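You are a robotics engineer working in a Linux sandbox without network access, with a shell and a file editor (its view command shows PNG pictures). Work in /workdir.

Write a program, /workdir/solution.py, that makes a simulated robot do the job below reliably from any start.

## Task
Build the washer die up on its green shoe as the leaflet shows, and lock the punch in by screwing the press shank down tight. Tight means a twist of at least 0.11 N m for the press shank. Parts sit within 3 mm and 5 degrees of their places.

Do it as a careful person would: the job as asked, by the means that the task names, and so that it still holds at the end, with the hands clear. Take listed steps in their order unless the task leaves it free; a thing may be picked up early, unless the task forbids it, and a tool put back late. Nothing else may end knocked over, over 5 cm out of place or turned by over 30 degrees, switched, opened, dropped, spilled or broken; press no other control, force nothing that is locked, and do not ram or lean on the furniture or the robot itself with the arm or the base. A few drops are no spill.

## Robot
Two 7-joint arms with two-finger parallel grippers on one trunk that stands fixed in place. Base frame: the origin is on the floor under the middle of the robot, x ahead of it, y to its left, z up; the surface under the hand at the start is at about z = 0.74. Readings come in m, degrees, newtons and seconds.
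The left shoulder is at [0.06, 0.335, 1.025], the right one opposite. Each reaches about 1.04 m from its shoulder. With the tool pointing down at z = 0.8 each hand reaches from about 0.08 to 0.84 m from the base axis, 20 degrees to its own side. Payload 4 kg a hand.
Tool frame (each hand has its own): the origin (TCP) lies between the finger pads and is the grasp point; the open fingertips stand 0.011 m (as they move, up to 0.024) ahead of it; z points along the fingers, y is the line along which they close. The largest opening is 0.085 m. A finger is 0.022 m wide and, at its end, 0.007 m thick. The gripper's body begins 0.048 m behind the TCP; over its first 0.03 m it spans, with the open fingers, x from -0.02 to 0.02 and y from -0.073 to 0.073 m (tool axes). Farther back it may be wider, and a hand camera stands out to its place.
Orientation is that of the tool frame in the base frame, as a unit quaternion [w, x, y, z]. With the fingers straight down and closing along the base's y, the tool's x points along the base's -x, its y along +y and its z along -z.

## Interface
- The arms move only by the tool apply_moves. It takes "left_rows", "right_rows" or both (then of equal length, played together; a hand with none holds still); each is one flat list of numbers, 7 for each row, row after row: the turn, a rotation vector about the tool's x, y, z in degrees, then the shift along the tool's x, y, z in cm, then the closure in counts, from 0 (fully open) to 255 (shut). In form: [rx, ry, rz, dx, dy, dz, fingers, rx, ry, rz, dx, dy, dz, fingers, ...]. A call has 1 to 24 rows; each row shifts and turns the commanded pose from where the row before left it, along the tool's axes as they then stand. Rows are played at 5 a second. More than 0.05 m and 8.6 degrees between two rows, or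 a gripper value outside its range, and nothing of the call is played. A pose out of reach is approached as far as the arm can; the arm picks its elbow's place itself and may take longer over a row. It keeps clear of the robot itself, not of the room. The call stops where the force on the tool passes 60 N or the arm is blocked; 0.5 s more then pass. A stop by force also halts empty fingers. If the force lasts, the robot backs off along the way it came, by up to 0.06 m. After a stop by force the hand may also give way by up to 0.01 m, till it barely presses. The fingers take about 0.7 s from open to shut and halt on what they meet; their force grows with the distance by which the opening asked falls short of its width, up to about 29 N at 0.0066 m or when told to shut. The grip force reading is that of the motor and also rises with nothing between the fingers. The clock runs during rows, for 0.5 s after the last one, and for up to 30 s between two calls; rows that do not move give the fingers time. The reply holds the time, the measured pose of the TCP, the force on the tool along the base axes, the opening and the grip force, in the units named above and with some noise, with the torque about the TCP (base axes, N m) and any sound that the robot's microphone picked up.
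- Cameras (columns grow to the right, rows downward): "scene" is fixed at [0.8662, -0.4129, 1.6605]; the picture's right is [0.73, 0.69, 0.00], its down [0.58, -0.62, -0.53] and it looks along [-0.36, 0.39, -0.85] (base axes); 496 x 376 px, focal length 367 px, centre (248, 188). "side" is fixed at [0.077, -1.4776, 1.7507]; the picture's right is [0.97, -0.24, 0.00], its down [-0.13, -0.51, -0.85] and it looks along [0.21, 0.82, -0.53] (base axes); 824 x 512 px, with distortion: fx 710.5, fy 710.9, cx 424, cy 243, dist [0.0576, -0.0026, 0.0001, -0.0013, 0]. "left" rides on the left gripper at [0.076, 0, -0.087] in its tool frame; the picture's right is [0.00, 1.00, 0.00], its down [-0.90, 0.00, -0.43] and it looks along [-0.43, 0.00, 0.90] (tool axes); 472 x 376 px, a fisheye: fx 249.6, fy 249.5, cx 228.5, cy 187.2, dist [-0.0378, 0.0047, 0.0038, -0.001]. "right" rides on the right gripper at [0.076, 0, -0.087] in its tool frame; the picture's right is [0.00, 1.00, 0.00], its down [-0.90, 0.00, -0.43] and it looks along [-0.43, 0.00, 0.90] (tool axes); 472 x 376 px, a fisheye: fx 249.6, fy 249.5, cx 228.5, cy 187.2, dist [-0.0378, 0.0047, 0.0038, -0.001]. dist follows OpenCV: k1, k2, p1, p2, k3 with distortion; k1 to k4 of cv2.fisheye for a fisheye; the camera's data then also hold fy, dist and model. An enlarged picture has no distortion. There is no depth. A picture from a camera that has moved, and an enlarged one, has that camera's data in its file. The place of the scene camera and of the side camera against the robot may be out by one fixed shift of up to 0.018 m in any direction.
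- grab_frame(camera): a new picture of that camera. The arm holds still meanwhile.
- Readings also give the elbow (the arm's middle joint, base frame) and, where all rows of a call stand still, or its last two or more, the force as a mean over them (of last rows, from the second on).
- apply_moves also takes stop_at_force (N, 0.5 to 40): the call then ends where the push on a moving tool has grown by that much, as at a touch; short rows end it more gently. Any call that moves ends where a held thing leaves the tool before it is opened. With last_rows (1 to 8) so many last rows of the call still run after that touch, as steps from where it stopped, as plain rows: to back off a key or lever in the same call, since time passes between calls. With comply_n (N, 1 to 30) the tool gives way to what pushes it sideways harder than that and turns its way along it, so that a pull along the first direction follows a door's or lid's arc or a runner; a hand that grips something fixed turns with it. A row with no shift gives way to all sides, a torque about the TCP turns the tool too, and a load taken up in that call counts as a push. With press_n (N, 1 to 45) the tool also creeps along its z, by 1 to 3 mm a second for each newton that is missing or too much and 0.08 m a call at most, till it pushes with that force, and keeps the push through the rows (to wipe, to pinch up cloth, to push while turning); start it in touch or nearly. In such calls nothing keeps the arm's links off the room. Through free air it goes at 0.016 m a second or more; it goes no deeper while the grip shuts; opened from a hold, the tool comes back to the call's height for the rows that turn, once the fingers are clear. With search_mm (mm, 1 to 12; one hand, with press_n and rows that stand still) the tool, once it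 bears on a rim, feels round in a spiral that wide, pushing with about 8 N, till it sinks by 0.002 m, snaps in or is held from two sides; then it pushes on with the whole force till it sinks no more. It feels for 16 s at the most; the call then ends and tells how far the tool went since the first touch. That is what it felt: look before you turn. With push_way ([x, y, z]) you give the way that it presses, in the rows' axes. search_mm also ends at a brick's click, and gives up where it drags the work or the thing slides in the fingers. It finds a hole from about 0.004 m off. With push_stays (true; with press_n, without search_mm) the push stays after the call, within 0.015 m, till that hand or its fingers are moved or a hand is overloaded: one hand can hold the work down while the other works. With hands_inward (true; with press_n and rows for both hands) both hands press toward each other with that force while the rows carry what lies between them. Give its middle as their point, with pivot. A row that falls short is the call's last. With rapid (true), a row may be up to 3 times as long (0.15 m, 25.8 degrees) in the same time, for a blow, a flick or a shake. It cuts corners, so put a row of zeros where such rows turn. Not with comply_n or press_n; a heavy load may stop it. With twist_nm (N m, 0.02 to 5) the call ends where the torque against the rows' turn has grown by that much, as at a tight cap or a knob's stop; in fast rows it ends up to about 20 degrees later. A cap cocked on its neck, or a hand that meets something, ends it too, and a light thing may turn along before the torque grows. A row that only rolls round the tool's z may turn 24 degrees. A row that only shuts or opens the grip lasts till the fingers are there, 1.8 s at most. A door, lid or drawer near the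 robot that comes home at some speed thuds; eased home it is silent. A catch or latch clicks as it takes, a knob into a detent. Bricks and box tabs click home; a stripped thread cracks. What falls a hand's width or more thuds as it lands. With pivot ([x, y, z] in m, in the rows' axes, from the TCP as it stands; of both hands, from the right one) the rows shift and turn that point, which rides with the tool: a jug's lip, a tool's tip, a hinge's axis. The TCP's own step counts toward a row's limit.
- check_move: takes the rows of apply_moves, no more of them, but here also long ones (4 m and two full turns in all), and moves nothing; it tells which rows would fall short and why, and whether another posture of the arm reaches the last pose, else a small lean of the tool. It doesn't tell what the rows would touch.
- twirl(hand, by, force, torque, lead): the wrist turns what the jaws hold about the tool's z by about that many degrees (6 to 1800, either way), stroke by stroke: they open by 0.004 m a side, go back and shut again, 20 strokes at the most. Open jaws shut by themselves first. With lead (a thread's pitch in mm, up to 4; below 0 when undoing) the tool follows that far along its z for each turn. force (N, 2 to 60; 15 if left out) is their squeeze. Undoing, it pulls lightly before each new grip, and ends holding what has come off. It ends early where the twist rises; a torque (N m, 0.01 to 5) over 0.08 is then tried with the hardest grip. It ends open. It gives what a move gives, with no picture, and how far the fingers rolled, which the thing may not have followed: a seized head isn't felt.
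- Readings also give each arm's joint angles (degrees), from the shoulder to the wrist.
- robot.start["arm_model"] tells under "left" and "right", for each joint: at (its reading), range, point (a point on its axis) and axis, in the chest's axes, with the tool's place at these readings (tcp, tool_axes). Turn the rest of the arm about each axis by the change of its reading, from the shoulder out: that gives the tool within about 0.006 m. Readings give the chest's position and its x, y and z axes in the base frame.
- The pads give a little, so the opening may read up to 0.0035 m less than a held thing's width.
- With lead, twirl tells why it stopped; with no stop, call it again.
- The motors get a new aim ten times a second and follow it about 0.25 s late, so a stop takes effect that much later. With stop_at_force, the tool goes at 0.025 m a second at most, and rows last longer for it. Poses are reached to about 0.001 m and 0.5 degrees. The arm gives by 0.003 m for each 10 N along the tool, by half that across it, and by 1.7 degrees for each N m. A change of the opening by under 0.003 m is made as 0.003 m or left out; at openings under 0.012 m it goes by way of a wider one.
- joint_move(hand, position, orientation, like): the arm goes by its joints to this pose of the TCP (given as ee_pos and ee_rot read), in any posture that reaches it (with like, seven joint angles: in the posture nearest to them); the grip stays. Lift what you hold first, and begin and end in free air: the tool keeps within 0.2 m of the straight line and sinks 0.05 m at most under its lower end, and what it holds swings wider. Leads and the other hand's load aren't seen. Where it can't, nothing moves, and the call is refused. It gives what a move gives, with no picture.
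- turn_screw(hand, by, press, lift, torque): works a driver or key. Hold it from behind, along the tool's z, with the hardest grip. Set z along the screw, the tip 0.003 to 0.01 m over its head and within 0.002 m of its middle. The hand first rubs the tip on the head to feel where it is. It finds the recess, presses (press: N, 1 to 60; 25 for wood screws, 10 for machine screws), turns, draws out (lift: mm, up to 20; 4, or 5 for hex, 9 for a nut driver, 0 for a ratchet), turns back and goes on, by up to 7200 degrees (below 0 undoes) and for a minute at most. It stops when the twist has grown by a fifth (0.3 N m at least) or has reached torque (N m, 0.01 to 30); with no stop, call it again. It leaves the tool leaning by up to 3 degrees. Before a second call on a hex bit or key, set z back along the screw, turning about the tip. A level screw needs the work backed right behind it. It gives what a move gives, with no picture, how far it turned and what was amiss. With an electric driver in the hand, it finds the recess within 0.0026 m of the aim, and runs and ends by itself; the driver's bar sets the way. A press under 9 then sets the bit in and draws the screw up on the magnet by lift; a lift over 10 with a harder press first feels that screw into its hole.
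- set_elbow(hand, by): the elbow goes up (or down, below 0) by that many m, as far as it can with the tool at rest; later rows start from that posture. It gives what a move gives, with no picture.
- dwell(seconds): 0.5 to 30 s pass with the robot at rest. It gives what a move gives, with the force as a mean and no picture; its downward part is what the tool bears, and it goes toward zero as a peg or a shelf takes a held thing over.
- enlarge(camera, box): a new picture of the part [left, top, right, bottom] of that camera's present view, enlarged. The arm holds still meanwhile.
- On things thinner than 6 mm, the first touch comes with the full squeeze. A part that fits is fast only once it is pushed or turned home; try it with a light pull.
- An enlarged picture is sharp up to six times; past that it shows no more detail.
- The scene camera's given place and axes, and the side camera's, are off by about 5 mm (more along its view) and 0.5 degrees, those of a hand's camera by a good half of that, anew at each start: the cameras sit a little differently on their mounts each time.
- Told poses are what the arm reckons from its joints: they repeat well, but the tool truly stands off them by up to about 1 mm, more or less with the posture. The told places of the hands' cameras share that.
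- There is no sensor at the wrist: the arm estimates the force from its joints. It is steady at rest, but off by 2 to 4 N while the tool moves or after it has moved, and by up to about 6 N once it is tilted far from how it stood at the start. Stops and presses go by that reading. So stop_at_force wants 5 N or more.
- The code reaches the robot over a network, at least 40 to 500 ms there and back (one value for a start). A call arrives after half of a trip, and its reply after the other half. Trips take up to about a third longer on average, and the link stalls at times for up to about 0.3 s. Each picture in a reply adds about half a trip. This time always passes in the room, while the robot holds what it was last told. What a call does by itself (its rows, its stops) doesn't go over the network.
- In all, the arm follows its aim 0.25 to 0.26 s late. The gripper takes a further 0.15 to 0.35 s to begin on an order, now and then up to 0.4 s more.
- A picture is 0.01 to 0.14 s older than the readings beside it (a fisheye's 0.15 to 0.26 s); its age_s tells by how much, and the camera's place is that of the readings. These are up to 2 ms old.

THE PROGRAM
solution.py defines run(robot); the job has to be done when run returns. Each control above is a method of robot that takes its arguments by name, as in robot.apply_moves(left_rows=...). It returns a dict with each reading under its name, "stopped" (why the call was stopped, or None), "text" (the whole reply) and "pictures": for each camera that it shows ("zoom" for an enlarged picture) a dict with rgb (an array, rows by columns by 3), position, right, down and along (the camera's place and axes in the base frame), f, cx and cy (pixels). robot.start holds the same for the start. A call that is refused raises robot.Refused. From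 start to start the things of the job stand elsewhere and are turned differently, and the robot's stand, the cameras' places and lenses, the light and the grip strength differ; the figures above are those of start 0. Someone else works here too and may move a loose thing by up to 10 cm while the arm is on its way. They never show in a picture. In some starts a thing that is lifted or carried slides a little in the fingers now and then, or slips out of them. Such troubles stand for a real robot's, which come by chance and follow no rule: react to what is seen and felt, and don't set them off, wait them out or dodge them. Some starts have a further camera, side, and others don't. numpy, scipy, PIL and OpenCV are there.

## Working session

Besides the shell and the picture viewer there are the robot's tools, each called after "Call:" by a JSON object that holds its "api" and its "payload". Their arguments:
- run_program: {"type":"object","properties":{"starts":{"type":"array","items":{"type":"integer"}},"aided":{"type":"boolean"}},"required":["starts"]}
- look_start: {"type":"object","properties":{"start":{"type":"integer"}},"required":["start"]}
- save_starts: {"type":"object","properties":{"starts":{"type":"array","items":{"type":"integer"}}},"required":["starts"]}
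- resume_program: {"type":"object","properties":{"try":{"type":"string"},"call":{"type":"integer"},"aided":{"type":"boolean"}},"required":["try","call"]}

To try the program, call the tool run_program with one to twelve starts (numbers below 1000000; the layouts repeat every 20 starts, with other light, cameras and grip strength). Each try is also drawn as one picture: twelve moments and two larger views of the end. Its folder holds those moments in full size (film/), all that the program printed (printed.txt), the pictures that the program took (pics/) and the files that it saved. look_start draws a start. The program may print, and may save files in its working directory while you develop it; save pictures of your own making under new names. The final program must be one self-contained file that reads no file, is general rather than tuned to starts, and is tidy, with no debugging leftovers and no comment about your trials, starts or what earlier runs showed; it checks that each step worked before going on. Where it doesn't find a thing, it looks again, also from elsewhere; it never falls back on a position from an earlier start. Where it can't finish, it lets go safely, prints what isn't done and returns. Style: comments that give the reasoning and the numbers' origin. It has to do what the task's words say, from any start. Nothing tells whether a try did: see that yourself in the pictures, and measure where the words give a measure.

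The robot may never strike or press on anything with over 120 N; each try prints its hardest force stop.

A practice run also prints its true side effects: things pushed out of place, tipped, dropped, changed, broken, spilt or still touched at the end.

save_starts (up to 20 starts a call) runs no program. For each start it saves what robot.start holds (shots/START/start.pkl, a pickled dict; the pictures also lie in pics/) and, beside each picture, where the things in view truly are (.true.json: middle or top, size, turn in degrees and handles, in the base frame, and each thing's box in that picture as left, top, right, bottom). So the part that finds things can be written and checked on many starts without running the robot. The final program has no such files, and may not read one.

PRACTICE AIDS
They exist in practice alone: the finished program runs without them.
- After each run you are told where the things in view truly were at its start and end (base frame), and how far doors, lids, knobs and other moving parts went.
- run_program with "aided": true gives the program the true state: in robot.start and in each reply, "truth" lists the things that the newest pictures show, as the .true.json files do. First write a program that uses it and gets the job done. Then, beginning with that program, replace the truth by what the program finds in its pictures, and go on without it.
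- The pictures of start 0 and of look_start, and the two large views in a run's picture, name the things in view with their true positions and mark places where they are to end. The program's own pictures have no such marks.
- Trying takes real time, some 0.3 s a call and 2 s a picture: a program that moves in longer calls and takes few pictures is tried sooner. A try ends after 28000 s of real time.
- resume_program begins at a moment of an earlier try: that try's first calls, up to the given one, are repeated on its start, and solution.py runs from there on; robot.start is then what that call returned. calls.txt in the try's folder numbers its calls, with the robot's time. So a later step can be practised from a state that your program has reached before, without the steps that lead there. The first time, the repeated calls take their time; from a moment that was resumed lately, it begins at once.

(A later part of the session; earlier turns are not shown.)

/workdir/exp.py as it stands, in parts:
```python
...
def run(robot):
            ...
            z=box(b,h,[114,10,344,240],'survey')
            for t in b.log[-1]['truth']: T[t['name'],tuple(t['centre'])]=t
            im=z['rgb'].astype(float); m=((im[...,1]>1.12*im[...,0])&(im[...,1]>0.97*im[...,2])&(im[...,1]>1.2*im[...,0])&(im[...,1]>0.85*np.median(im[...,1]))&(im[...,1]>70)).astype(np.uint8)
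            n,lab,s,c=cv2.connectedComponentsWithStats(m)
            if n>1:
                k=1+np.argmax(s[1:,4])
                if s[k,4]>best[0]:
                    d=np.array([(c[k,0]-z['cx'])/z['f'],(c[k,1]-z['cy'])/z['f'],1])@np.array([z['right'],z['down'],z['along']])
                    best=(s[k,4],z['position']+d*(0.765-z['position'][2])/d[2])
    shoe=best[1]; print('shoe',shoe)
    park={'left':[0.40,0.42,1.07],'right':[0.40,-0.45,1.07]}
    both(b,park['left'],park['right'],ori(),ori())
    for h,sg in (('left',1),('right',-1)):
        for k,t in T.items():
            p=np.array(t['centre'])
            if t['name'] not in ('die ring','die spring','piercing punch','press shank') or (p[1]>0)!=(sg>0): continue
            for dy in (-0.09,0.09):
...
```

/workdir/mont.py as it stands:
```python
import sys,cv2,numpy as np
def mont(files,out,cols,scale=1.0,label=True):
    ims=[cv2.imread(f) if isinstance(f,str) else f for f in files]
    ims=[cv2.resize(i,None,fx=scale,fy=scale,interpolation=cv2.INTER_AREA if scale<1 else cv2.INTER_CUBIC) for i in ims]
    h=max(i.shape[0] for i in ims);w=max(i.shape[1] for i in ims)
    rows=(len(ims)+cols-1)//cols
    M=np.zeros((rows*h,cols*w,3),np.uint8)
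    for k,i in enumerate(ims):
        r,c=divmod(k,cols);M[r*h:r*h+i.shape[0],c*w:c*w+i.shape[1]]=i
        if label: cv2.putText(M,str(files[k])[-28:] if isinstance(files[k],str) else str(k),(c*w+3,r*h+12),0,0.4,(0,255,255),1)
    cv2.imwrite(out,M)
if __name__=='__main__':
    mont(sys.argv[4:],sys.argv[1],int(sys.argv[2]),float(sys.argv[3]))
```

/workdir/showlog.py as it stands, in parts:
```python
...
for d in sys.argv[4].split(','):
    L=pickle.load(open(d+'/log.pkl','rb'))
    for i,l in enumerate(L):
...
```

View /workdir/v/a.png

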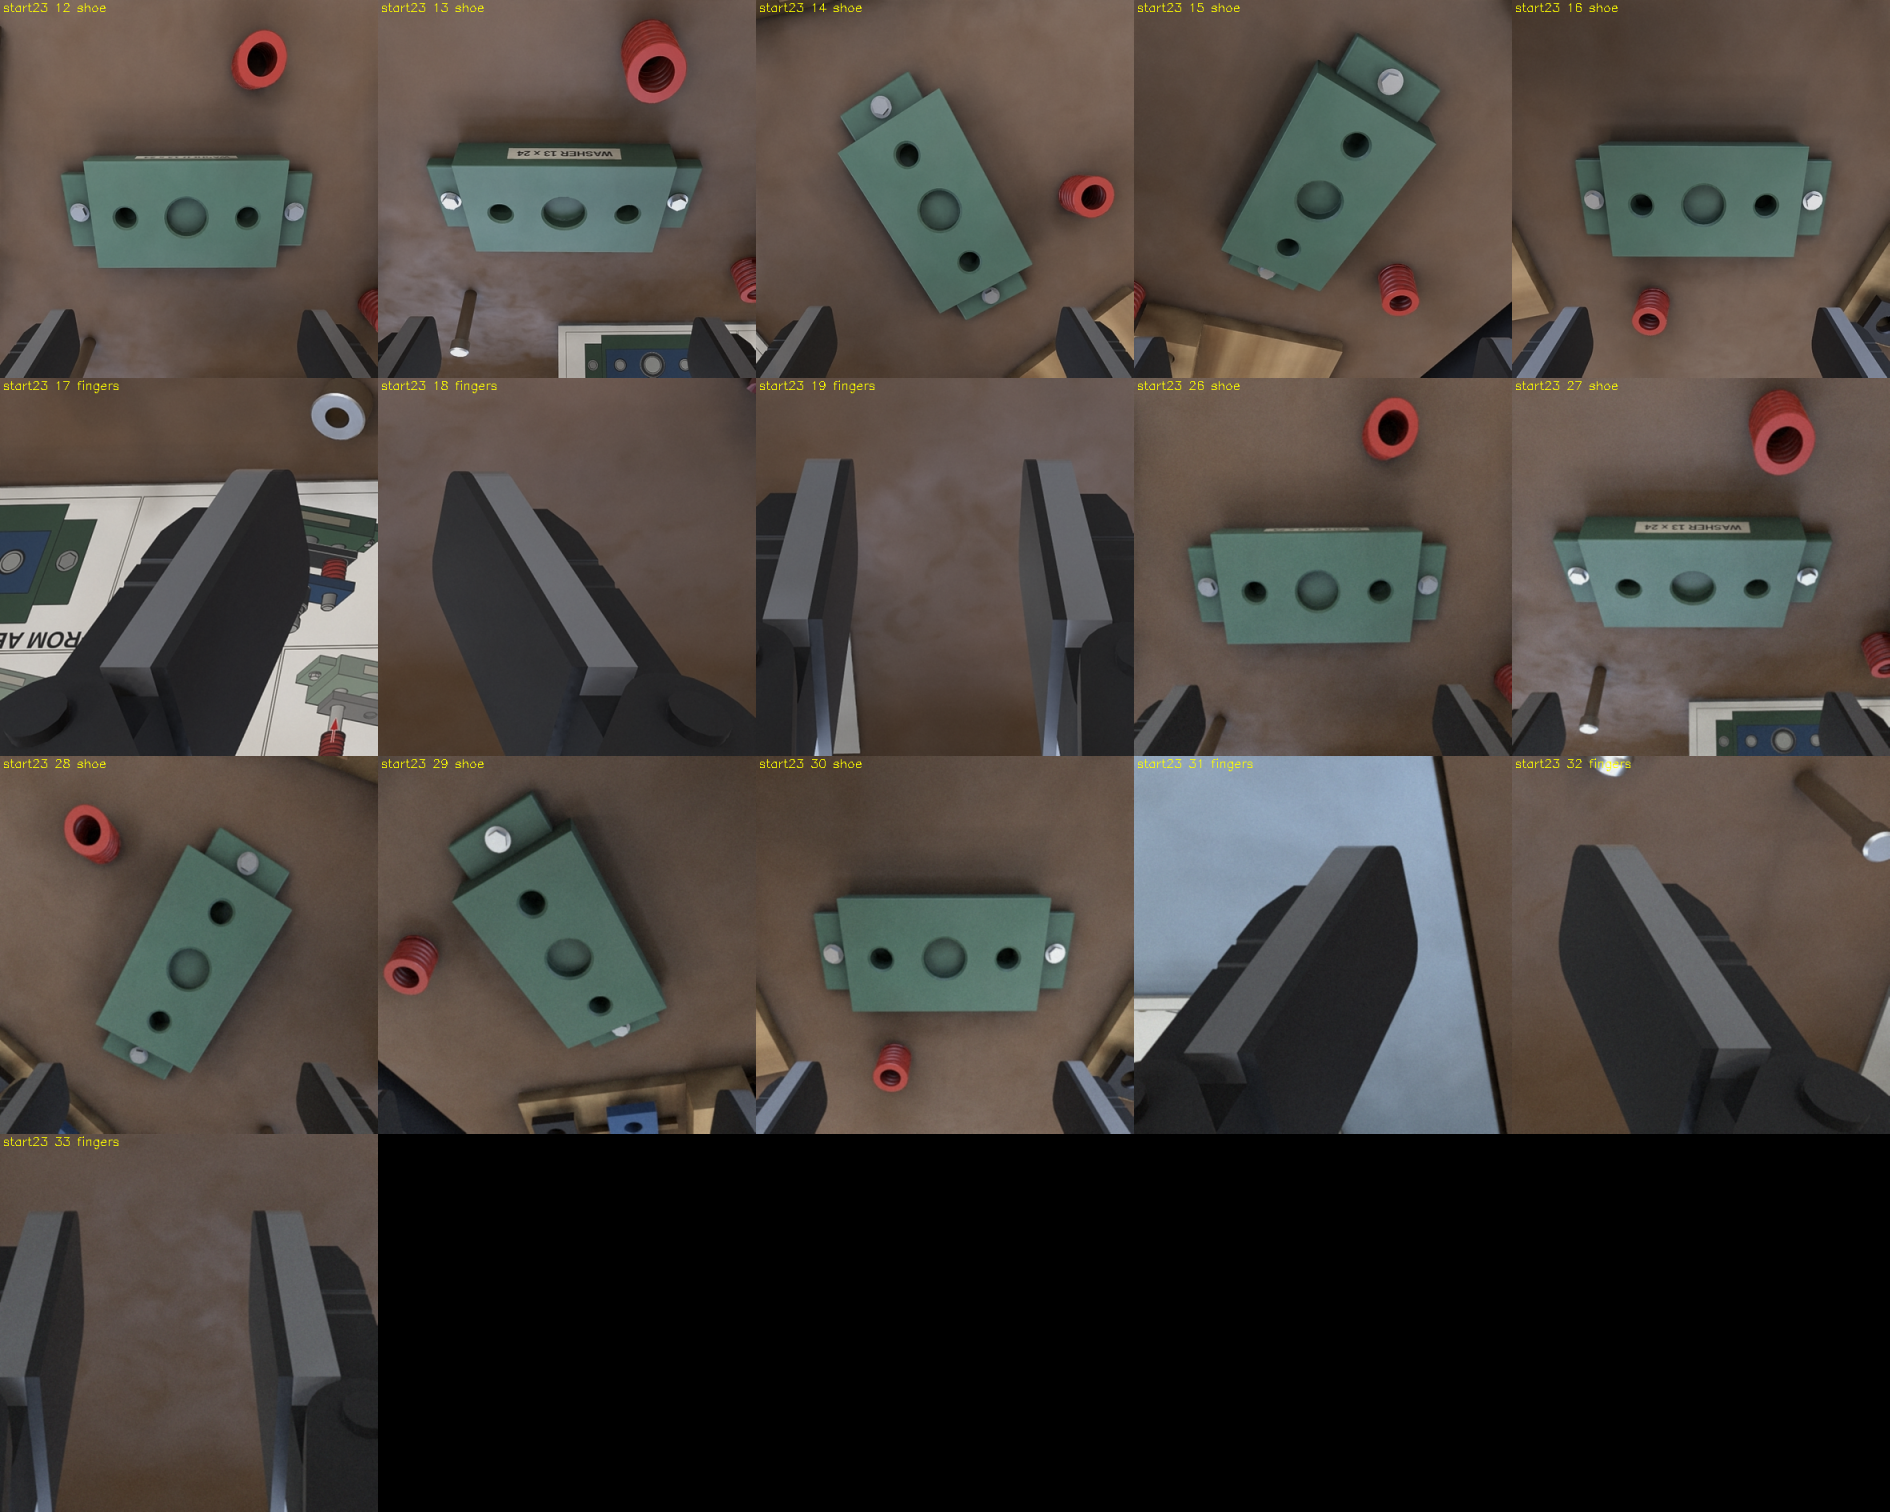

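View /workdir/v/b.png

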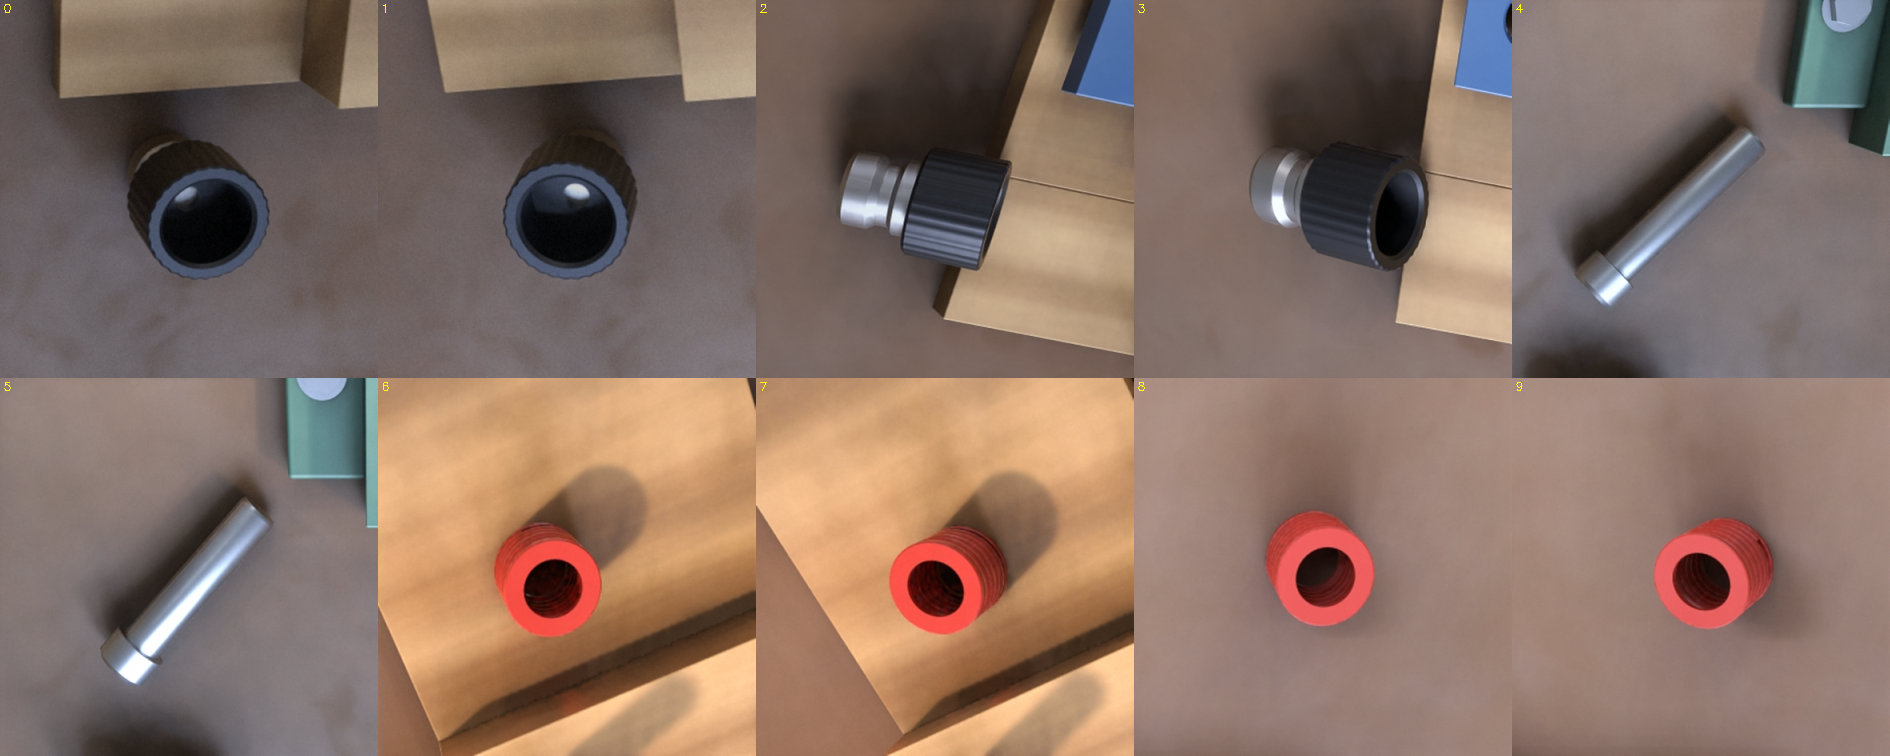

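```bash
mkdir -p /workdir/src; cd /workdir; cat > src/a_geom.py <<'E'
import itertools

import cv2
import numpy as np
from scipy import fft
from scipy.spatial.transform import Rotation

# ---------------------------------------------------------------- geometry

EX, EY, EZ = np.eye(3)


def unit(v):
    return v / np.maximum(np.linalg.norm(v, axis=-1, keepdims=True), 1e-12)


def turn(axis, degrees):
    return Rotation.from_rotvec(np.radians(degrees) * unit(np.asarray(axis, float))).as_matrix()


def pose(R=np.eye(3), p=(0, 0, 0)):
    T = np.eye(4)
    T[:3, :3], T[:3, 3] = R, p
    return T


def inverse(T):
    return pose(T[:3, :3].T, -T[:3, :3].T @ T[:3, 3])


def apply(T, points):
    return np.asarray(points, float) @ T[:3, :3].T + T[:3, 3]


def shifted(T, by):
    return pose(T[:3, :3], T[:3, 3] + by)


def nudged(T, step):
    """T moved by step[:3] and turned about its own origin by the rotation vector step[3:]."""
    return pose(Rotation.from_rotvec(step[3:]).as_matrix() @ T[:3, :3], T[:3, 3] + step[:3])


def angle(a, b):
    return np.degrees(np.arccos(np.clip(unit(a) @ unit(b), -1, 1)))


def swing(a, b):
    """The shortest rotation that takes the direction a to b."""
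    axis = np.cross(a, b)
    if np.linalg.norm(axis) < 1e-9:
        axis = np.cross(a, EX if abs(a[0]) < 0.9 else EY)
    return turn(axis, angle(a, b))


def yaw_of(T):
    return np.degrees(np.arctan2(T[1, 0], T[0, 0]))


class Shape:
    """A rigid thing: the edges that a camera sees of it, and the solids that it fills.

    boxes:   (x0, x1, y0, y1, z0, z1); their edges are outlines, too
    profile: (radius, z) corners of a turned outline about the z axis, from the bottom up
    rims:    (x, y, z, radius, face z) further circles; a rim shows where its face does
    lines:   further straight edges, as pairs of points
    bulk:    boxes that take up room but give no edges
    """

    def __init__(self, name, boxes=(), profile=(), rims=(), lines=(), bulk=(), step=2.0):
        self.name, self.profile, self.step = name, np.array(profile, float).reshape(-1, 2), step
        self.boxes = np.array(list(boxes) + list(bulk), float).reshape(-1, 3, 2)
        self.barrels = [(*a, *b) for a, b in zip(profile, profile[1:]) if b[1] > a[1]]
        lines = list(lines)
        for box in self.boxes[:len(boxes)]:
            corners = list(itertools.product(*box))
            lines += [(a, b) for a, b in itertools.combinations(corners, 2)
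                      if np.count_nonzero(np.subtract(a, b)) == 1]
        points, tangents, probes = [], [], []
        for a, b in np.array(lines, float).reshape(-1, 2, 3):
            n = max(1, round(np.linalg.norm(b - a) / step / 1.5))
            points.append(a + np.outer((np.arange(n) + 0.5) / n, b - a))
            tangents.append(np.tile(unit(b - a), (n, 1)))
            probes.append(points[-1])
        for x, y, z, r, face in [(0, 0, z, r, z) for r, z in profile] + list(rims):
            t = np.linspace(0, 2 * np.pi, max(16, round(2 * np.pi * r / step)), endpoint=False)
            points.append(np.c_[x + r * np.cos(t), y + r * np.sin(t), np.full(len(t), z)])
            tangents.append(np.c_[-np.sin(t), np.cos(t), 0 * t])
            probes.append(points[-1] + (face - z) * EZ)
        self.points, self.tangents, self.probes = (np.vstack(v) for v in (points, tangents, probes))
        self.middle = (self.points.min(0) + self.points.max(0)) / 2
        self.radius = np.linalg.norm(self.points - self.middle, axis=1).max()
        self.height = self.points[:, 2].max()

    def hides(self, eye, points, margin=-0.15):
        """Which points lie behind this shape as seen from eye (all in the shape's frame)."""
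        ray = points - eye
        ray[np.abs(ray) < 1e-9] = 1e-9
        hidden = np.zeros(len(points), bool)
        for box in self.boxes:
            t0, t1 = (box[:, 0] - margin - eye) / ray, (box[:, 1] + margin - eye) / ray
            enter, leave = np.minimum(t0, t1).max(1), np.maximum(t0, t1).min(1)
            hidden |= np.maximum(enter, 0) < np.minimum(leave, 1)
        if self.barrels:
            r0, z0, r1, z1 = np.array(self.barrels).T[:, :, None]
            a, b = ray[:, 0] ** 2 + ray[:, 1] ** 2, ray[:, :2] @ eye[:2]
            root = np.sqrt(np.maximum(b * b - a * (eye[:2] @ eye[:2] - (np.minimum(r0, r1) + margin) ** 2), 0))
            t0, t1 = (z0 - margin - eye[2]) / ray[:, 2], (z1 + margin - eye[2]) / ray[:, 2]
            enter = np.maximum((-b - root) / a, np.minimum(t0, t1))
            leave = np.minimum((-b + root) / a, np.maximum(t0, t1))
            hidden |= (np.maximum(enter, 0) < np.minimum(leave, 1)).any(0)
        return hidden

    def outline(self, eye):
        """Points and tangents of the edges and silhouettes that show from eye."""
        points, tangents, probes = [self.points], [self.tangents], [self.probes]
        off, bearing = np.hypot(*eye[:2]), np.arctan2(eye[1], eye[0])
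        for r0, z0, r1, z1 in self.barrels:
            if r0 == r1 and z1 - z0 > 3 and off > r0:
                z = np.arange(z0 + 1, z1 - 0.5, self.step)
                for t in bearing + np.arccos(r0 / off) * np.array([-1, 1]):
                    points.append(np.outer(z, EZ) + [r0 * np.cos(t), r0 * np.sin(t), 0])
                    tangents.append(np.tile(EZ, (len(z), 1)))
                    probes.append(points[-1])
        shows = ~self.hides(eye, np.vstack(probes))
        return np.vstack(points)[shows], np.vstack(tangents)[shows]

    def distance(self, points):
        """Signed distance of points (in the shape's frame) from its solids."""
        overs = [np.abs(points - box.mean(1)) - (box[:, 1] - box[:, 0]) / 2 for box in self.boxes]
        off = np.hypot(points[..., 0], points[..., 1])
        overs += [np.stack([off - max(r0, r1), np.abs(points[..., 2] - (z0 + z1) / 2) - (z1 - z0) / 2], -1)
                  for r0, z0, r1, z1 in self.barrels]
        return np.min([np.linalg.norm(np.maximum(o, 0), axis=-1) + np.minimum(o.max(-1), 0) for o in overs], 0)


class Thing:
    """A shape at a pose in the base frame."""

    def __init__(self, shape, T, score=1.0):
        self.shape, self.T, self.score = shape, T, score

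    @property
    def centre(self):
        return apply(self.T, self.shape.middle)

    @property
    def axis(self):
        return self.T[:3, 2]

    def points(self):
        return apply(self.T, self.shape.points)

    def distance(self, points):
        return self.shape.distance(apply(inverse(self.T), points))

    def hides(self, eye, points, margin):
        back = inverse(self.T)
        return self.shape.hides(apply(back, eye), apply(back, points), margin)


E
cat > src/c_view.py <<'E'
# ---------------------------------------------------------------- pictures and pose fitting

class View:
    """An enlarged (pinhole) picture. mount is its camera's error, shared by all its pictures."""

    def __init__(self, picture, mount, screens=()):
        self.rgb, self.mount, self.screens = picture["rgb"], mount, list(screens)
        axes = np.array([picture["right"], picture["down"], picture["along"]]).T
        self.told = pose(Rotation.from_matrix(axes).as_matrix(), 1000 * np.array(picture["position"]))
        # The centre is given in pixel-corner coordinates, arrays count from pixel middles.
        self.f, self.c = picture["f"], np.array([picture["cx"], picture["cy"]]) - 0.5
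        self.smooth = cv2.GaussianBlur(self.rgb.astype(np.float32), (0, 0), 1.0)

    @property
    def T(self):
        return self.told @ nudged(np.eye(4), self.mount)

    def project(self, points):
        """Pixels and depths of points of the base frame."""
        v = apply(inverse(self.T), points)
        depth = np.maximum(v[..., 2], 1.0)
        return v[..., :2] / depth[..., None] * self.f + self.c, depth

    def inside(self, pixels, margin=2):
        return ((pixels > margin) & (pixels < np.array(self.rgb.shape[1::-1]) - 1 - margin)).all(-1)

    def sample(self, pixels):
        at = np.asarray(pixels, np.float32)
        grid = at.reshape(at.shape[0], -1, 2)
        return cv2.remap(self.smooth, grid, None, cv2.INTER_LINEAR,
                         borderMode=cv2.BORDER_REPLICATE).reshape(*at.shape[:-1], 3)

    def shows(self, points, others=()):
        """Which points are in the picture and not behind the fingers or other things."""
        good = self.inside(self.project(points)[0])
        eye = self.T[:3, 3]
        for thing, margin in [(t, 1.0) for t in self.screens] + [(t, -0.7) for t in others]:
            good &= ~thing.hides(eye, points, margin)
        return good

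    def outline(self, shape, T, others=()):
        points, tangents = shape.outline(apply(inverse(T), self.T[:3, 3]))
        points, tangents = apply(T, points), tangents @ T[:3, :3].T
        good = self.shows(points, others)
        return points[good], tangents[good]

    def find_edges(self, points, tangents, reach):
        """Looks across each outline point, reach mm either way, for the nearest clear edge.

        Gives the pixel normals, the offsets along them in pixels, the clarity (0 to 1) and the depths.
        """
        at, depth = self.project(points)
        along = unit(self.project(points + 0.1 * tangents)[0] - at)
        normal = along[:, ::-1] * [1, -1]
        span = max(1.6, reach * self.f / depth.mean())
        steps = np.arange(-np.ceil(span) - 2, np.ceil(span) + 3)
        line = at[:, None] + steps[:, None] * normal[:, None]
        left, mid, right = (self.sample(line + s * along[:, None]) for s in (-1.5, 0, 1.5))
        mean = (left + mid + right) / 3
        across = ((mean[:, 2:] - mean[:, :-2]) ** 2).mean(2) / 4
        askew = ((right - left)[:, 1:-1] ** 2).mean(2) / 9
        slope = np.sqrt(np.maximum(across - 2 * askew, 0))
        before, here, after = slope[:, :-2], slope[:, 1:-1], slope[:, 2:]
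        # Grain and the table's mottle make slopes of up to about 2 levels a pixel.
        clarity = here ** 2 / (here ** 2 + 2.5 ** 2) * ((here >= before) & (here > after))
        best = np.argmax(clarity * np.exp(-(steps[2:-2] / span) ** 2), 1)
        k = np.arange(len(at)), best
        bend = np.minimum(before[k] - 2 * here[k] + after[k], -1e-6)
        offset = steps[2:-2][best] + np.clip((before[k] - after[k]) / (2 * bend), -0.5, 0.5)
        return normal, offset, clarity[k], depth


def agreement(shape, T, views, others=()):
    """The share of the shape's outline that the pictures bear out, to 0.5 mm or 1.2 pixels."""
    marks = []
    for view in views:
        points, tangents = view.outline(shape, T, others)
        if len(points) > 5:
            _, offset, clarity, depth = view.find_edges(points, tangents, 0.7)
            marks.append(clarity * np.exp(-(offset / np.maximum(1.2, 0.5 * view.f / depth)) ** 2))
    return np.concatenate(marks).mean() if marks else 0.0


def fit(shape, T, views, sigma, others=(), reaches=(3, 2, 1.4, 1, 0.7, 0.5), mount_sigma=None):
    """Moves the pose T till the shape's outline lies on the pictures' edges.

    sigma says how far T may be out: mm along and degrees about the base's x, y and z. With
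    mount_sigma the camera's error is solved for as well (all views of one camera then).
    """
    to_middle = pose(p=shape.middle)
    T, moved = T @ to_middle, np.zeros(6)
    spread = np.r_[sigma, (1e-6,) * 6 if mount_sigma is None else mount_sigma] * np.tile([1, 1, 1] + [np.pi / 180] * 3, 2)
    for reach in np.repeat(reaches, 2):
        H = np.diag(spread ** -2.0)
        g = -H @ np.r_[moved, np.zeros(6) if mount_sigma is None else views[0].mount]
        for view in views:
            points, tangents = view.outline(shape, T @ inverse(to_middle), others)
            if len(points) < 6:
                continue
            normal, offset, clarity, depth = view.find_edges(points, tangents, reach)
            camera = view.T
            v = apply(inverse(camera), points)
            # How far an edge moves along its normal, in mm at its depth, as its point moves.
            in_camera = np.c_[normal, -(normal * v[:, :2]).sum(1) / depth]
            in_base = in_camera @ camera[:3, :3].T
            J = np.c_[in_base, np.cross(points - T[:3, 3], in_base), -in_camera, -np.cross(v, in_camera)]
            pixel = depth / view.f
            error = offset * pixel
            # Neighbouring points err alike, so each counts for little: 0.3 mm and a pixel.
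            weight = clarity / (1 + (error / np.maximum(0.5 * reach, 0.6 * pixel)) ** 2) ** 2 / (0.3 ** 2 + pixel ** 2)
            H += J.T @ (J * weight[:, None])
            g += J.T @ (weight * error)
        step = np.linalg.solve(H, g)
        T, moved = nudged(T, step[:6]), moved + step[:6]
        if mount_sigma is not None:
            views[0].mount += step[6:]
    T = T @ inverse(to_middle)
    return Thing(shape, T, agreement(shape, T, views, others))


E
cat > dev.py <<'E'
import pickle,glob,numpy as np,cv2,time,sys
from mont import mont
for f in sorted(glob.glob('/workdir/src/[a-y]_*.py')): exec(compile(open(f).read(),f,'exec'),globals())
np.set_printoptions(precision=2,suppress=True,linewidth=170)
def load(s):
    d=sorted(glob.glob(f'/workdir/runs/00[4-6]_start{s}'))[-1]; return pickle.load(open(d+'/log.pkl','rb'))
STARTS=[17]+[s for s in range(20,40) if s!=37]
def draw(view,things,scale=2,others=(),txt='',crop=None):
    im=cv2.resize(view.rgb[...,::-1].copy(),None,fx=scale,fy=scale,interpolation=cv2.INTER_CUBIC)
    for t in things:
        p,_=view.outline(t.shape,t.T,others)
        if len(p):
          for u in view.project(p)[0]: cv2.circle(im,tuple(int(x) for x in np.round(((u+.5)*scale-.5)*16)),12,(0,255,0),-1,cv2.LINE_AA,4)
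    if crop is not None:
        u=view.project(things[0].points())[0]*scale; a=np.maximum(u.min(0)-crop,0).astype(int); b=(u.max(0)+crop).astype(int); im=im[a[1]:b[1],a[0]:b[0]].copy()
    cv2.putText(im,txt,(3,16),0,.55,(0,255,255),1)
    return im
def fitdims(build,d0,sets,iters=4,reach=0.8,verbose=True):
    """sets: list of [T,views,sigma]; alternates pose fits and a joint step of dims + poses"""
    d=dict(d0);keys=list(d)
    for it in range(iters):
        S=build(**d);H=np.eye(len(keys))*1e-1;g=np.zeros(len(keys))
        Ss=[build(**{**d,k:d[k]+1e-4}) for k in keys]
        for st in sets:
            st[0]=fit(S,st[0],st[1],st[2],reaches=(1.5,reach) if it==0 else (reach,)).T
            Js=[];es=[];ws=[]
            for v in st[1]:
                eye=apply(inverse(st[0]),v.T[:3,3]); p,t=S.outline(eye); P=apply(st[0],p);ok=v.shows(P)
                if ok.sum()<6: continue
                n,off,cl,dep=v.find_edges(P,t@st[0][:3,:3].T,reach); u=v.project(P)[0];px=dep/v.f
                cols=[]
                for S2 in Ss:
                    p2,_=S2.outline(eye)
                    cols.append(((v.project(apply(st[0],p2))[0]-u)*n).sum(1)/1e-4*px if len(p2)==len(p) and np.abs(p2-p).max()<.01 else np.zeros(len(p)))
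                for k in range(6):
                    e=np.zeros(6);e[k]=1e-4
                    cols.append(((v.project(apply(nudged(st[0],e),p))[0]-u)*n).sum(1)/1e-4*px)
                Js.append(np.array(cols).T[ok]);es.append((off*px)[ok]);ws.append((cl/(1+(off*px/(reach/2))**2)**2/(0.09+px**2))[ok])
            if not Js: continue
            J=np.vstack(Js);e=np.concatenate(es);w=np.concatenate(ws);n=len(keys)
            A=J.T@(J*w[:,None]);b=J.T@(w*e);A[n:,n:]+=np.diag((np.array(st[2])*[1,1,1,.0175,.0175,.0175])**-2.)
            K=A[:n,n:]@np.linalg.inv(A[n:,n:]);H+=A[:n,:n]-K@A[n:,:n];g+=b[:n]-K@b[n:]
        s=np.linalg.solve(H,g)
        for k,x in zip(keys,s): d[k]+=x
    if verbose: print({k:round(float(x),2) for k,x in d.items()})
    return d
E
cat > t1.py <<'E'
from dev import *
def shoe(L,W,H,s,rp,rh,cp,ch,eL,eW,eH):
    rims=[(0,0,H,rp+cp,H),(0,0,H-cp,rp,H)]+[r for x in(-s,s) for r in ((x,0,H,rh+ch,H),(x,0,H-ch,rh,H))]
    return Shape('shoe',boxes=[(-L,L,-W,W,0,H),(-eL,eL,-eW,eW,0,eH)],rims=rims)
d=dict(L=73.5,W=42.5,H=24,s=47,rp=15.3,rh=8.3,cp=1.5,ch=1.5,eL=97,eW=30,eH=8)
for rnd in range(3):
  sets=[];res=[]
  for s in STARTS[:12]:
    L=load(s)
    for h in('left','right'):
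        m=np.zeros(6);V=[View(l['pic'],m) for l in L if l['tag']=='shoe' and l['h']==h]
        S=shoe(**d);best=None
        v=V[0];im=v.smooth;mask=((im[...,1]>1.15*im[...,0])&(im[...,1]>.95*im[...,2])).astype(np.uint8)
        n,lab,st,c=cv2.connectedComponentsWithStats(mask);k=1+np.argmax(st[1:,4])
        r=v.T[:3,:3]@np.r_[(c[k]-v.c)/v.f,1];p=v.T[:3,3]+r*(760-v.T[2,3])/r[2]
        T=pose(turn(EZ,90),[p[0],p[1],740])
        T=fit(S,T,V[:1],[10,10,.1,.01,.01,5],reaches=(8,5,3,2)).T
        t=fit(S,T,V,[10,10,10,.01,.01,5],reaches=(6,4,3,2,1.4,1,.7,.5),mount_sigma=[3,3,3,.4,.4,.4])
        if rnd==2: print(s,h,t.T[:3,3],round(yaw_of(t.T),2),round(t.score,2),m[:3],np.degrees(m[3:]),np.array([agreement(S,t.T,[v]) for v in V]))
        if t.score>.35: sets.append([t.T,V,[10,10,10,.01,.01,5]])
  d=fitdims(shoe,d,[[T,V,sg] for T,V,sg in sets],iters=2)
mont([draw(v,[Thing(shoe(**d),sets[4][0])]) for v in sets[4][1][:4]],'v/a.png',2,1,False)
E
time python3 t1.py
```

```text
{'L': 73.24, 'W': 42.65, 'H': 24.12, 's': 46.89, 'rp': 15.42, 'rh': 8.19, 'cp': 1.36, 'ch': 1.42, 'eL': 97.12, 'eW': 30.05, 'eH': 7.84}
{'L': 73.17, 'W': 42.69, 'H': 24.4, 's': 46.85, 'rp': 15.46, 'rh': 8.17, 'cp': 1.3, 'ch': 1.37, 'eL': 97.13, 'eW': 30.07, 'eH': 8.08}
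17 left [576.28 100.92 741.02] 90.03 0.7 [-0.13  1.07 -7.88] [-0.16  0.13 -0.13] [0.7  0.67 0.71 0.72 0.71]
17 right [574.53  99.81 741.69] 90.6 0.74 [ 1.53  1.52 -2.37] [-0.31 -0.07 -0.48] [0.76 0.69 0.77 0.76 0.71]
20 left [525.43 -50.35 740.04] 90.24 0.66 [-1.42 -2.06 -4.41] [-0.03  0.34 -0.01] [0.69 0.65 0.69 0.63 0.68]
20 right [525.54 -49.91 741.68] 89.97 0.72 [-1.68  0.44 -4.57] [-0.05  0.06  0.17] [0.72 0.69 0.75 0.73 0.7 ]
21 left [576.41  52.05 740.95] 90.37 0.72 [ 2.42  1.07 -7.88] [ 0.06 -0.06 -0.13] [0.73 0.71 0.73 0.72 0.71]
21 right [575.72  51.38 741.9 ] 90.33 0.72 [ -0.84  -1.92 -10.8 ] [-0.42  0.29 -0.14] [0.7  0.67 0.75 0.76 0.72]
22 left [574.78 -99.82 740.8 ] 89.97 0.68 [-0.92 -1.5  -2.57] [-0.15 -0.   -0.14] [0.71 0.62 0.72 0.72 0.65]
22 right [575.16 -99.59 742.53] 90.28 0.72 [-0.62  1.05 -4.98] [-0.08  0.1   0.18] [0.73 0.68 0.73 0.73 0.74]
23 left [424.72 -49.   741.43] 90.1 0.67 [-0.28  0.66 -6.52] [ 0.14  0.04 -0.23] [0.46 0.74 0.71 0.7  0.73]
23 right [424.81 -50.27 742.12] 89.95 0.67 [ 1.83  0.5  -2.08] [-0.14  0.17  0.14] [0.7  0.65 0.67 0.67 0.67]
24 left [525.14   0.6  740.52] 90.22 0.71 [-3.26 -2.06 -3.76] [-0.4   0.2  -0.03] [0.78 0.68 0.75 0.7  0.64]
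24 right [524.19   0.72 740.69] 89.63 0.66 [-0.22 -0.72 -0.08] [-0.2  -0.19  0.32] [0.71 0.64 0.69 0.65 0.62]
25 left [425.53  -0.1  740.45] 90.23 0.65 [ 2.01  4.24 -5.41] [ 0.08 -0.28  0.1 ] [0.64 0.66 0.65 0.66 0.63]
25 right [425.84  -0.   742.42] 90.38 0.74 [ -2.96   2.6  -11.72] [-0.26  0.14 -0.11] [0.74 0.73 0.77 0.74 0.73]
26 left [575.45  50.87 740.62] 89.75 0.64 [ 1.87 -0.    6.16] [-0.2   0.25  0.21] [0.7  0.66 0.67 0.61 0.56]
26 right [574.87  50.   741.59] 89.92 0.74 [ 1.55  1.89 -6.75] [-0.17  0.24 -0.21] [0.79 0.73 0.79 0.75 0.67]
27 left [424.02  -0.15 740.52] 90.09 0.72 [-3.91 -0.04 -3.85] [-0.24 -0.18  0.13] [0.69 0.7  0.79 0.73 0.72]
27 right [424.3   -0.63 740.77] 90.07 0.72 [-1.69 -1.1  -6.43] [-0.06  0.11  0.1 ] [0.75 0.67 0.74 0.73 0.69]
28 left [474.73  51.66 740.09] 90.29 0.65 [-1.45 -0.23 -5.59] [ 0.15  0.17 -0.38] [0.64 0.59 0.68 0.65 0.67]
28 right [474.84  50.64 741.43] 89.98 0.71 [0.71 1.22 0.94] [-0.2   0.01  0.02] [0.71 0.68 0.72 0.71 0.71]
29 left [474.34  -0.83 740.79] 90.03 0.7 [-1.35 -0.34 -1.63] [ 0.23 -0.33  0.11] [0.7  0.67 0.73 0.7  0.72]
29 right [475.11  -0.35 740.72] 89.93 0.66 [-0.33  2.66 -1.45] [-0.2  -0.16 -0.13] [0.63 0.63 0.67 0.71 0.68]
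30 left [474.24   0.22 740.82] 89.76 0.74 [-0.98  1.74  0.19] [-0.28 -0.02  0.12] [0.75 0.7  0.78 0.74 0.75]
30 right [475.36  -0.24 741.63] 90.09 0.73 [ -0.21   0.51 -12.52] [ 0.24 -0.02 -0.32] [0.75 0.7  0.76 0.75 0.7 ]
{'L': 73.14, 'W': 42.7, 'H': 24.97, 's': 46.84, 'rp': 15.46, 'rh': 8.17, 'cp': 1.28, 'ch': 1.34, 'eL': 97.11, 'eW': 30.09, 'eH': 8.65}
real	0m19.614s
user	0m19.295s
sys	0m0.500s
```

View /workdir/v/a.png

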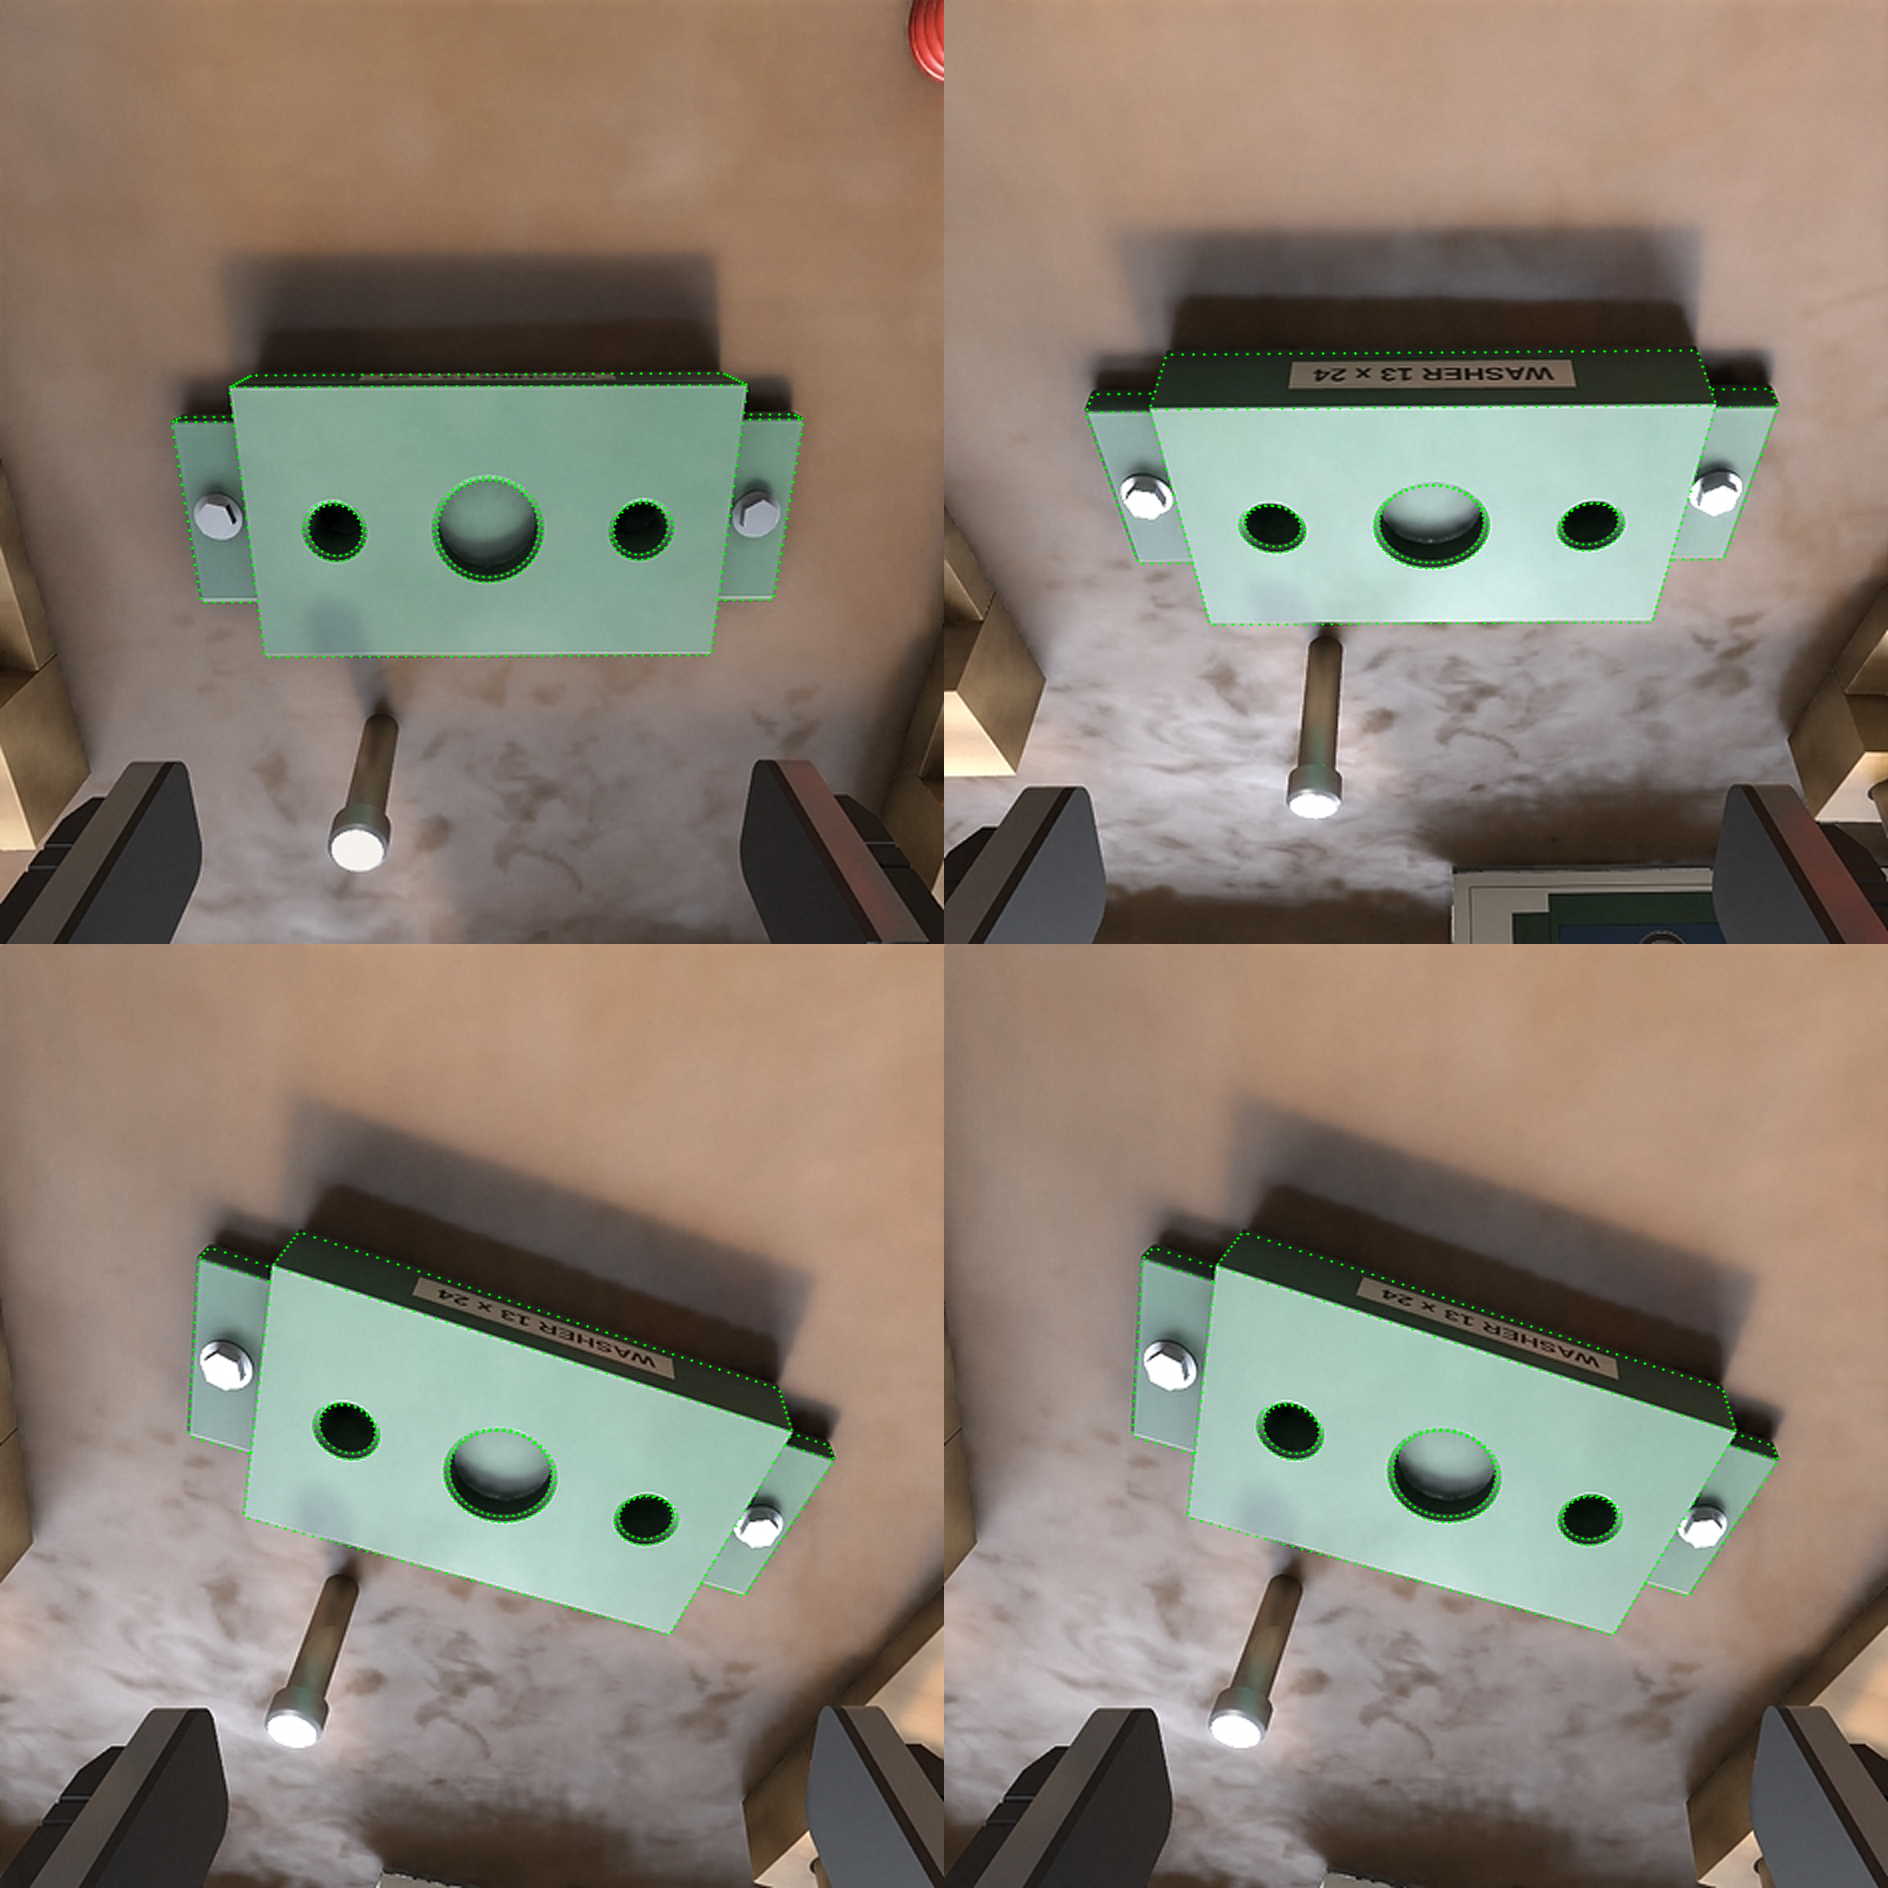

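```bash
cd /workdir; python3 - <<'E'
s=open('dev.py').read()
s=s.replace("def fitdims(build,d0,sets,iters=4,reach=0.8,verbose=True):","def fitdims(build,d0,sets,iters=4,reach=0.8,verbose=True,ms=None):")
s=s.replace("reaches=(1.5,reach) if it==0 else (reach,)).T","reaches=(2.5,1.5,reach),mount_sigma=ms).T")
s=s.replace("""                Js.append(np.array(cols)""","""                if ms is not None:
                  for k in range(6):
                    v.mount[k]+=1e-5;cols.append(((v.project(P)[0]-u)*n).sum(1)/1e-5*px);v.mount[k]-=1e-5
                Js.append(np.array(cols)""")
s=s.replace("A[n:,n:]+=np.diag((np.array(st[2])*[1,1,1,.0175,.0175,.0175])**-2.)","""pr=(np.array(st[2])*[1,1,1,.0175,.0175,.0175])**-2.
            if ms is not None:
                pm=(np.array(ms)*[1,1,1,.0175,.0175,.0175])**-2.;pr=np.r_[pr,pm];b[-6:]-=pm*st[1][0].mount
            A[n:,n:]+=np.diag(pr)""")
open('dev.py','w').write(s)
s=open('t1.py').read()
s=s.replace("iters=2)","iters=3,ms=[3,3,3,.4,.4,.4])").replace("STARTS[:12]","STARTS").replace("if rnd==2: print(s,h","if rnd==2: res.append(np.r_[t.T[:3,3]-np.round(t.T[:3,3]/25)*25*[1,1,0],yaw_of(t.T),m[:3],np.degrees(m[3:])])\n        if 0: print(s,h")
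s=s.replace("mont([","res=np.array(res);print(res[::2].mean(0),res[::2].std(0));print(res[1::2].mean(0),res[1::2].std(0))\n#mont([")
open('t1.py','w').write(s)
E
time python3 t1.py
```

```text
{'L': 72.32, 'W': 42.2, 'H': 24.04, 's': 46.3, 'rp': 15.26, 'rh': 8.07, 'cp': 1.29, 'ch': 1.36, 'eL': 96.0, 'eW': 29.74, 'eH': 7.88}
{'L': 72.19, 'W': 42.14, 'H': 24.82, 's': 46.22, 'rp': 15.26, 'rh': 8.05, 'cp': 1.25, 'ch': 1.31, 'eL': 95.9, 'eW': 29.74, 'eH': 8.6}
{'L': 72.18, 'W': 42.13, 'H': 25.48, 's': 46.21, 'rp': 15.26, 'rh': 8.05, 'cp': 1.24, 'ch': 1.3, 'eL': 95.9, 'eW': 29.76, 'eH': 9.22}
[ -0.56   0.5  740.18  90.    -0.21   0.23  -1.35   0.    -0.01   0.04] [2.57 0.89 0.44 0.2  1.97 1.83 3.68 0.23 0.19 0.19]
[  0.58   0.03 741.44  90.11   0.3    0.    -2.07  -0.09   0.06  -0.08] [2.46 0.54 0.79 0.23 1.97 1.74 3.96 0.15 0.16 0.25]
real	0m43.515s
user	1m7.153s
sys	0m0.729s
```

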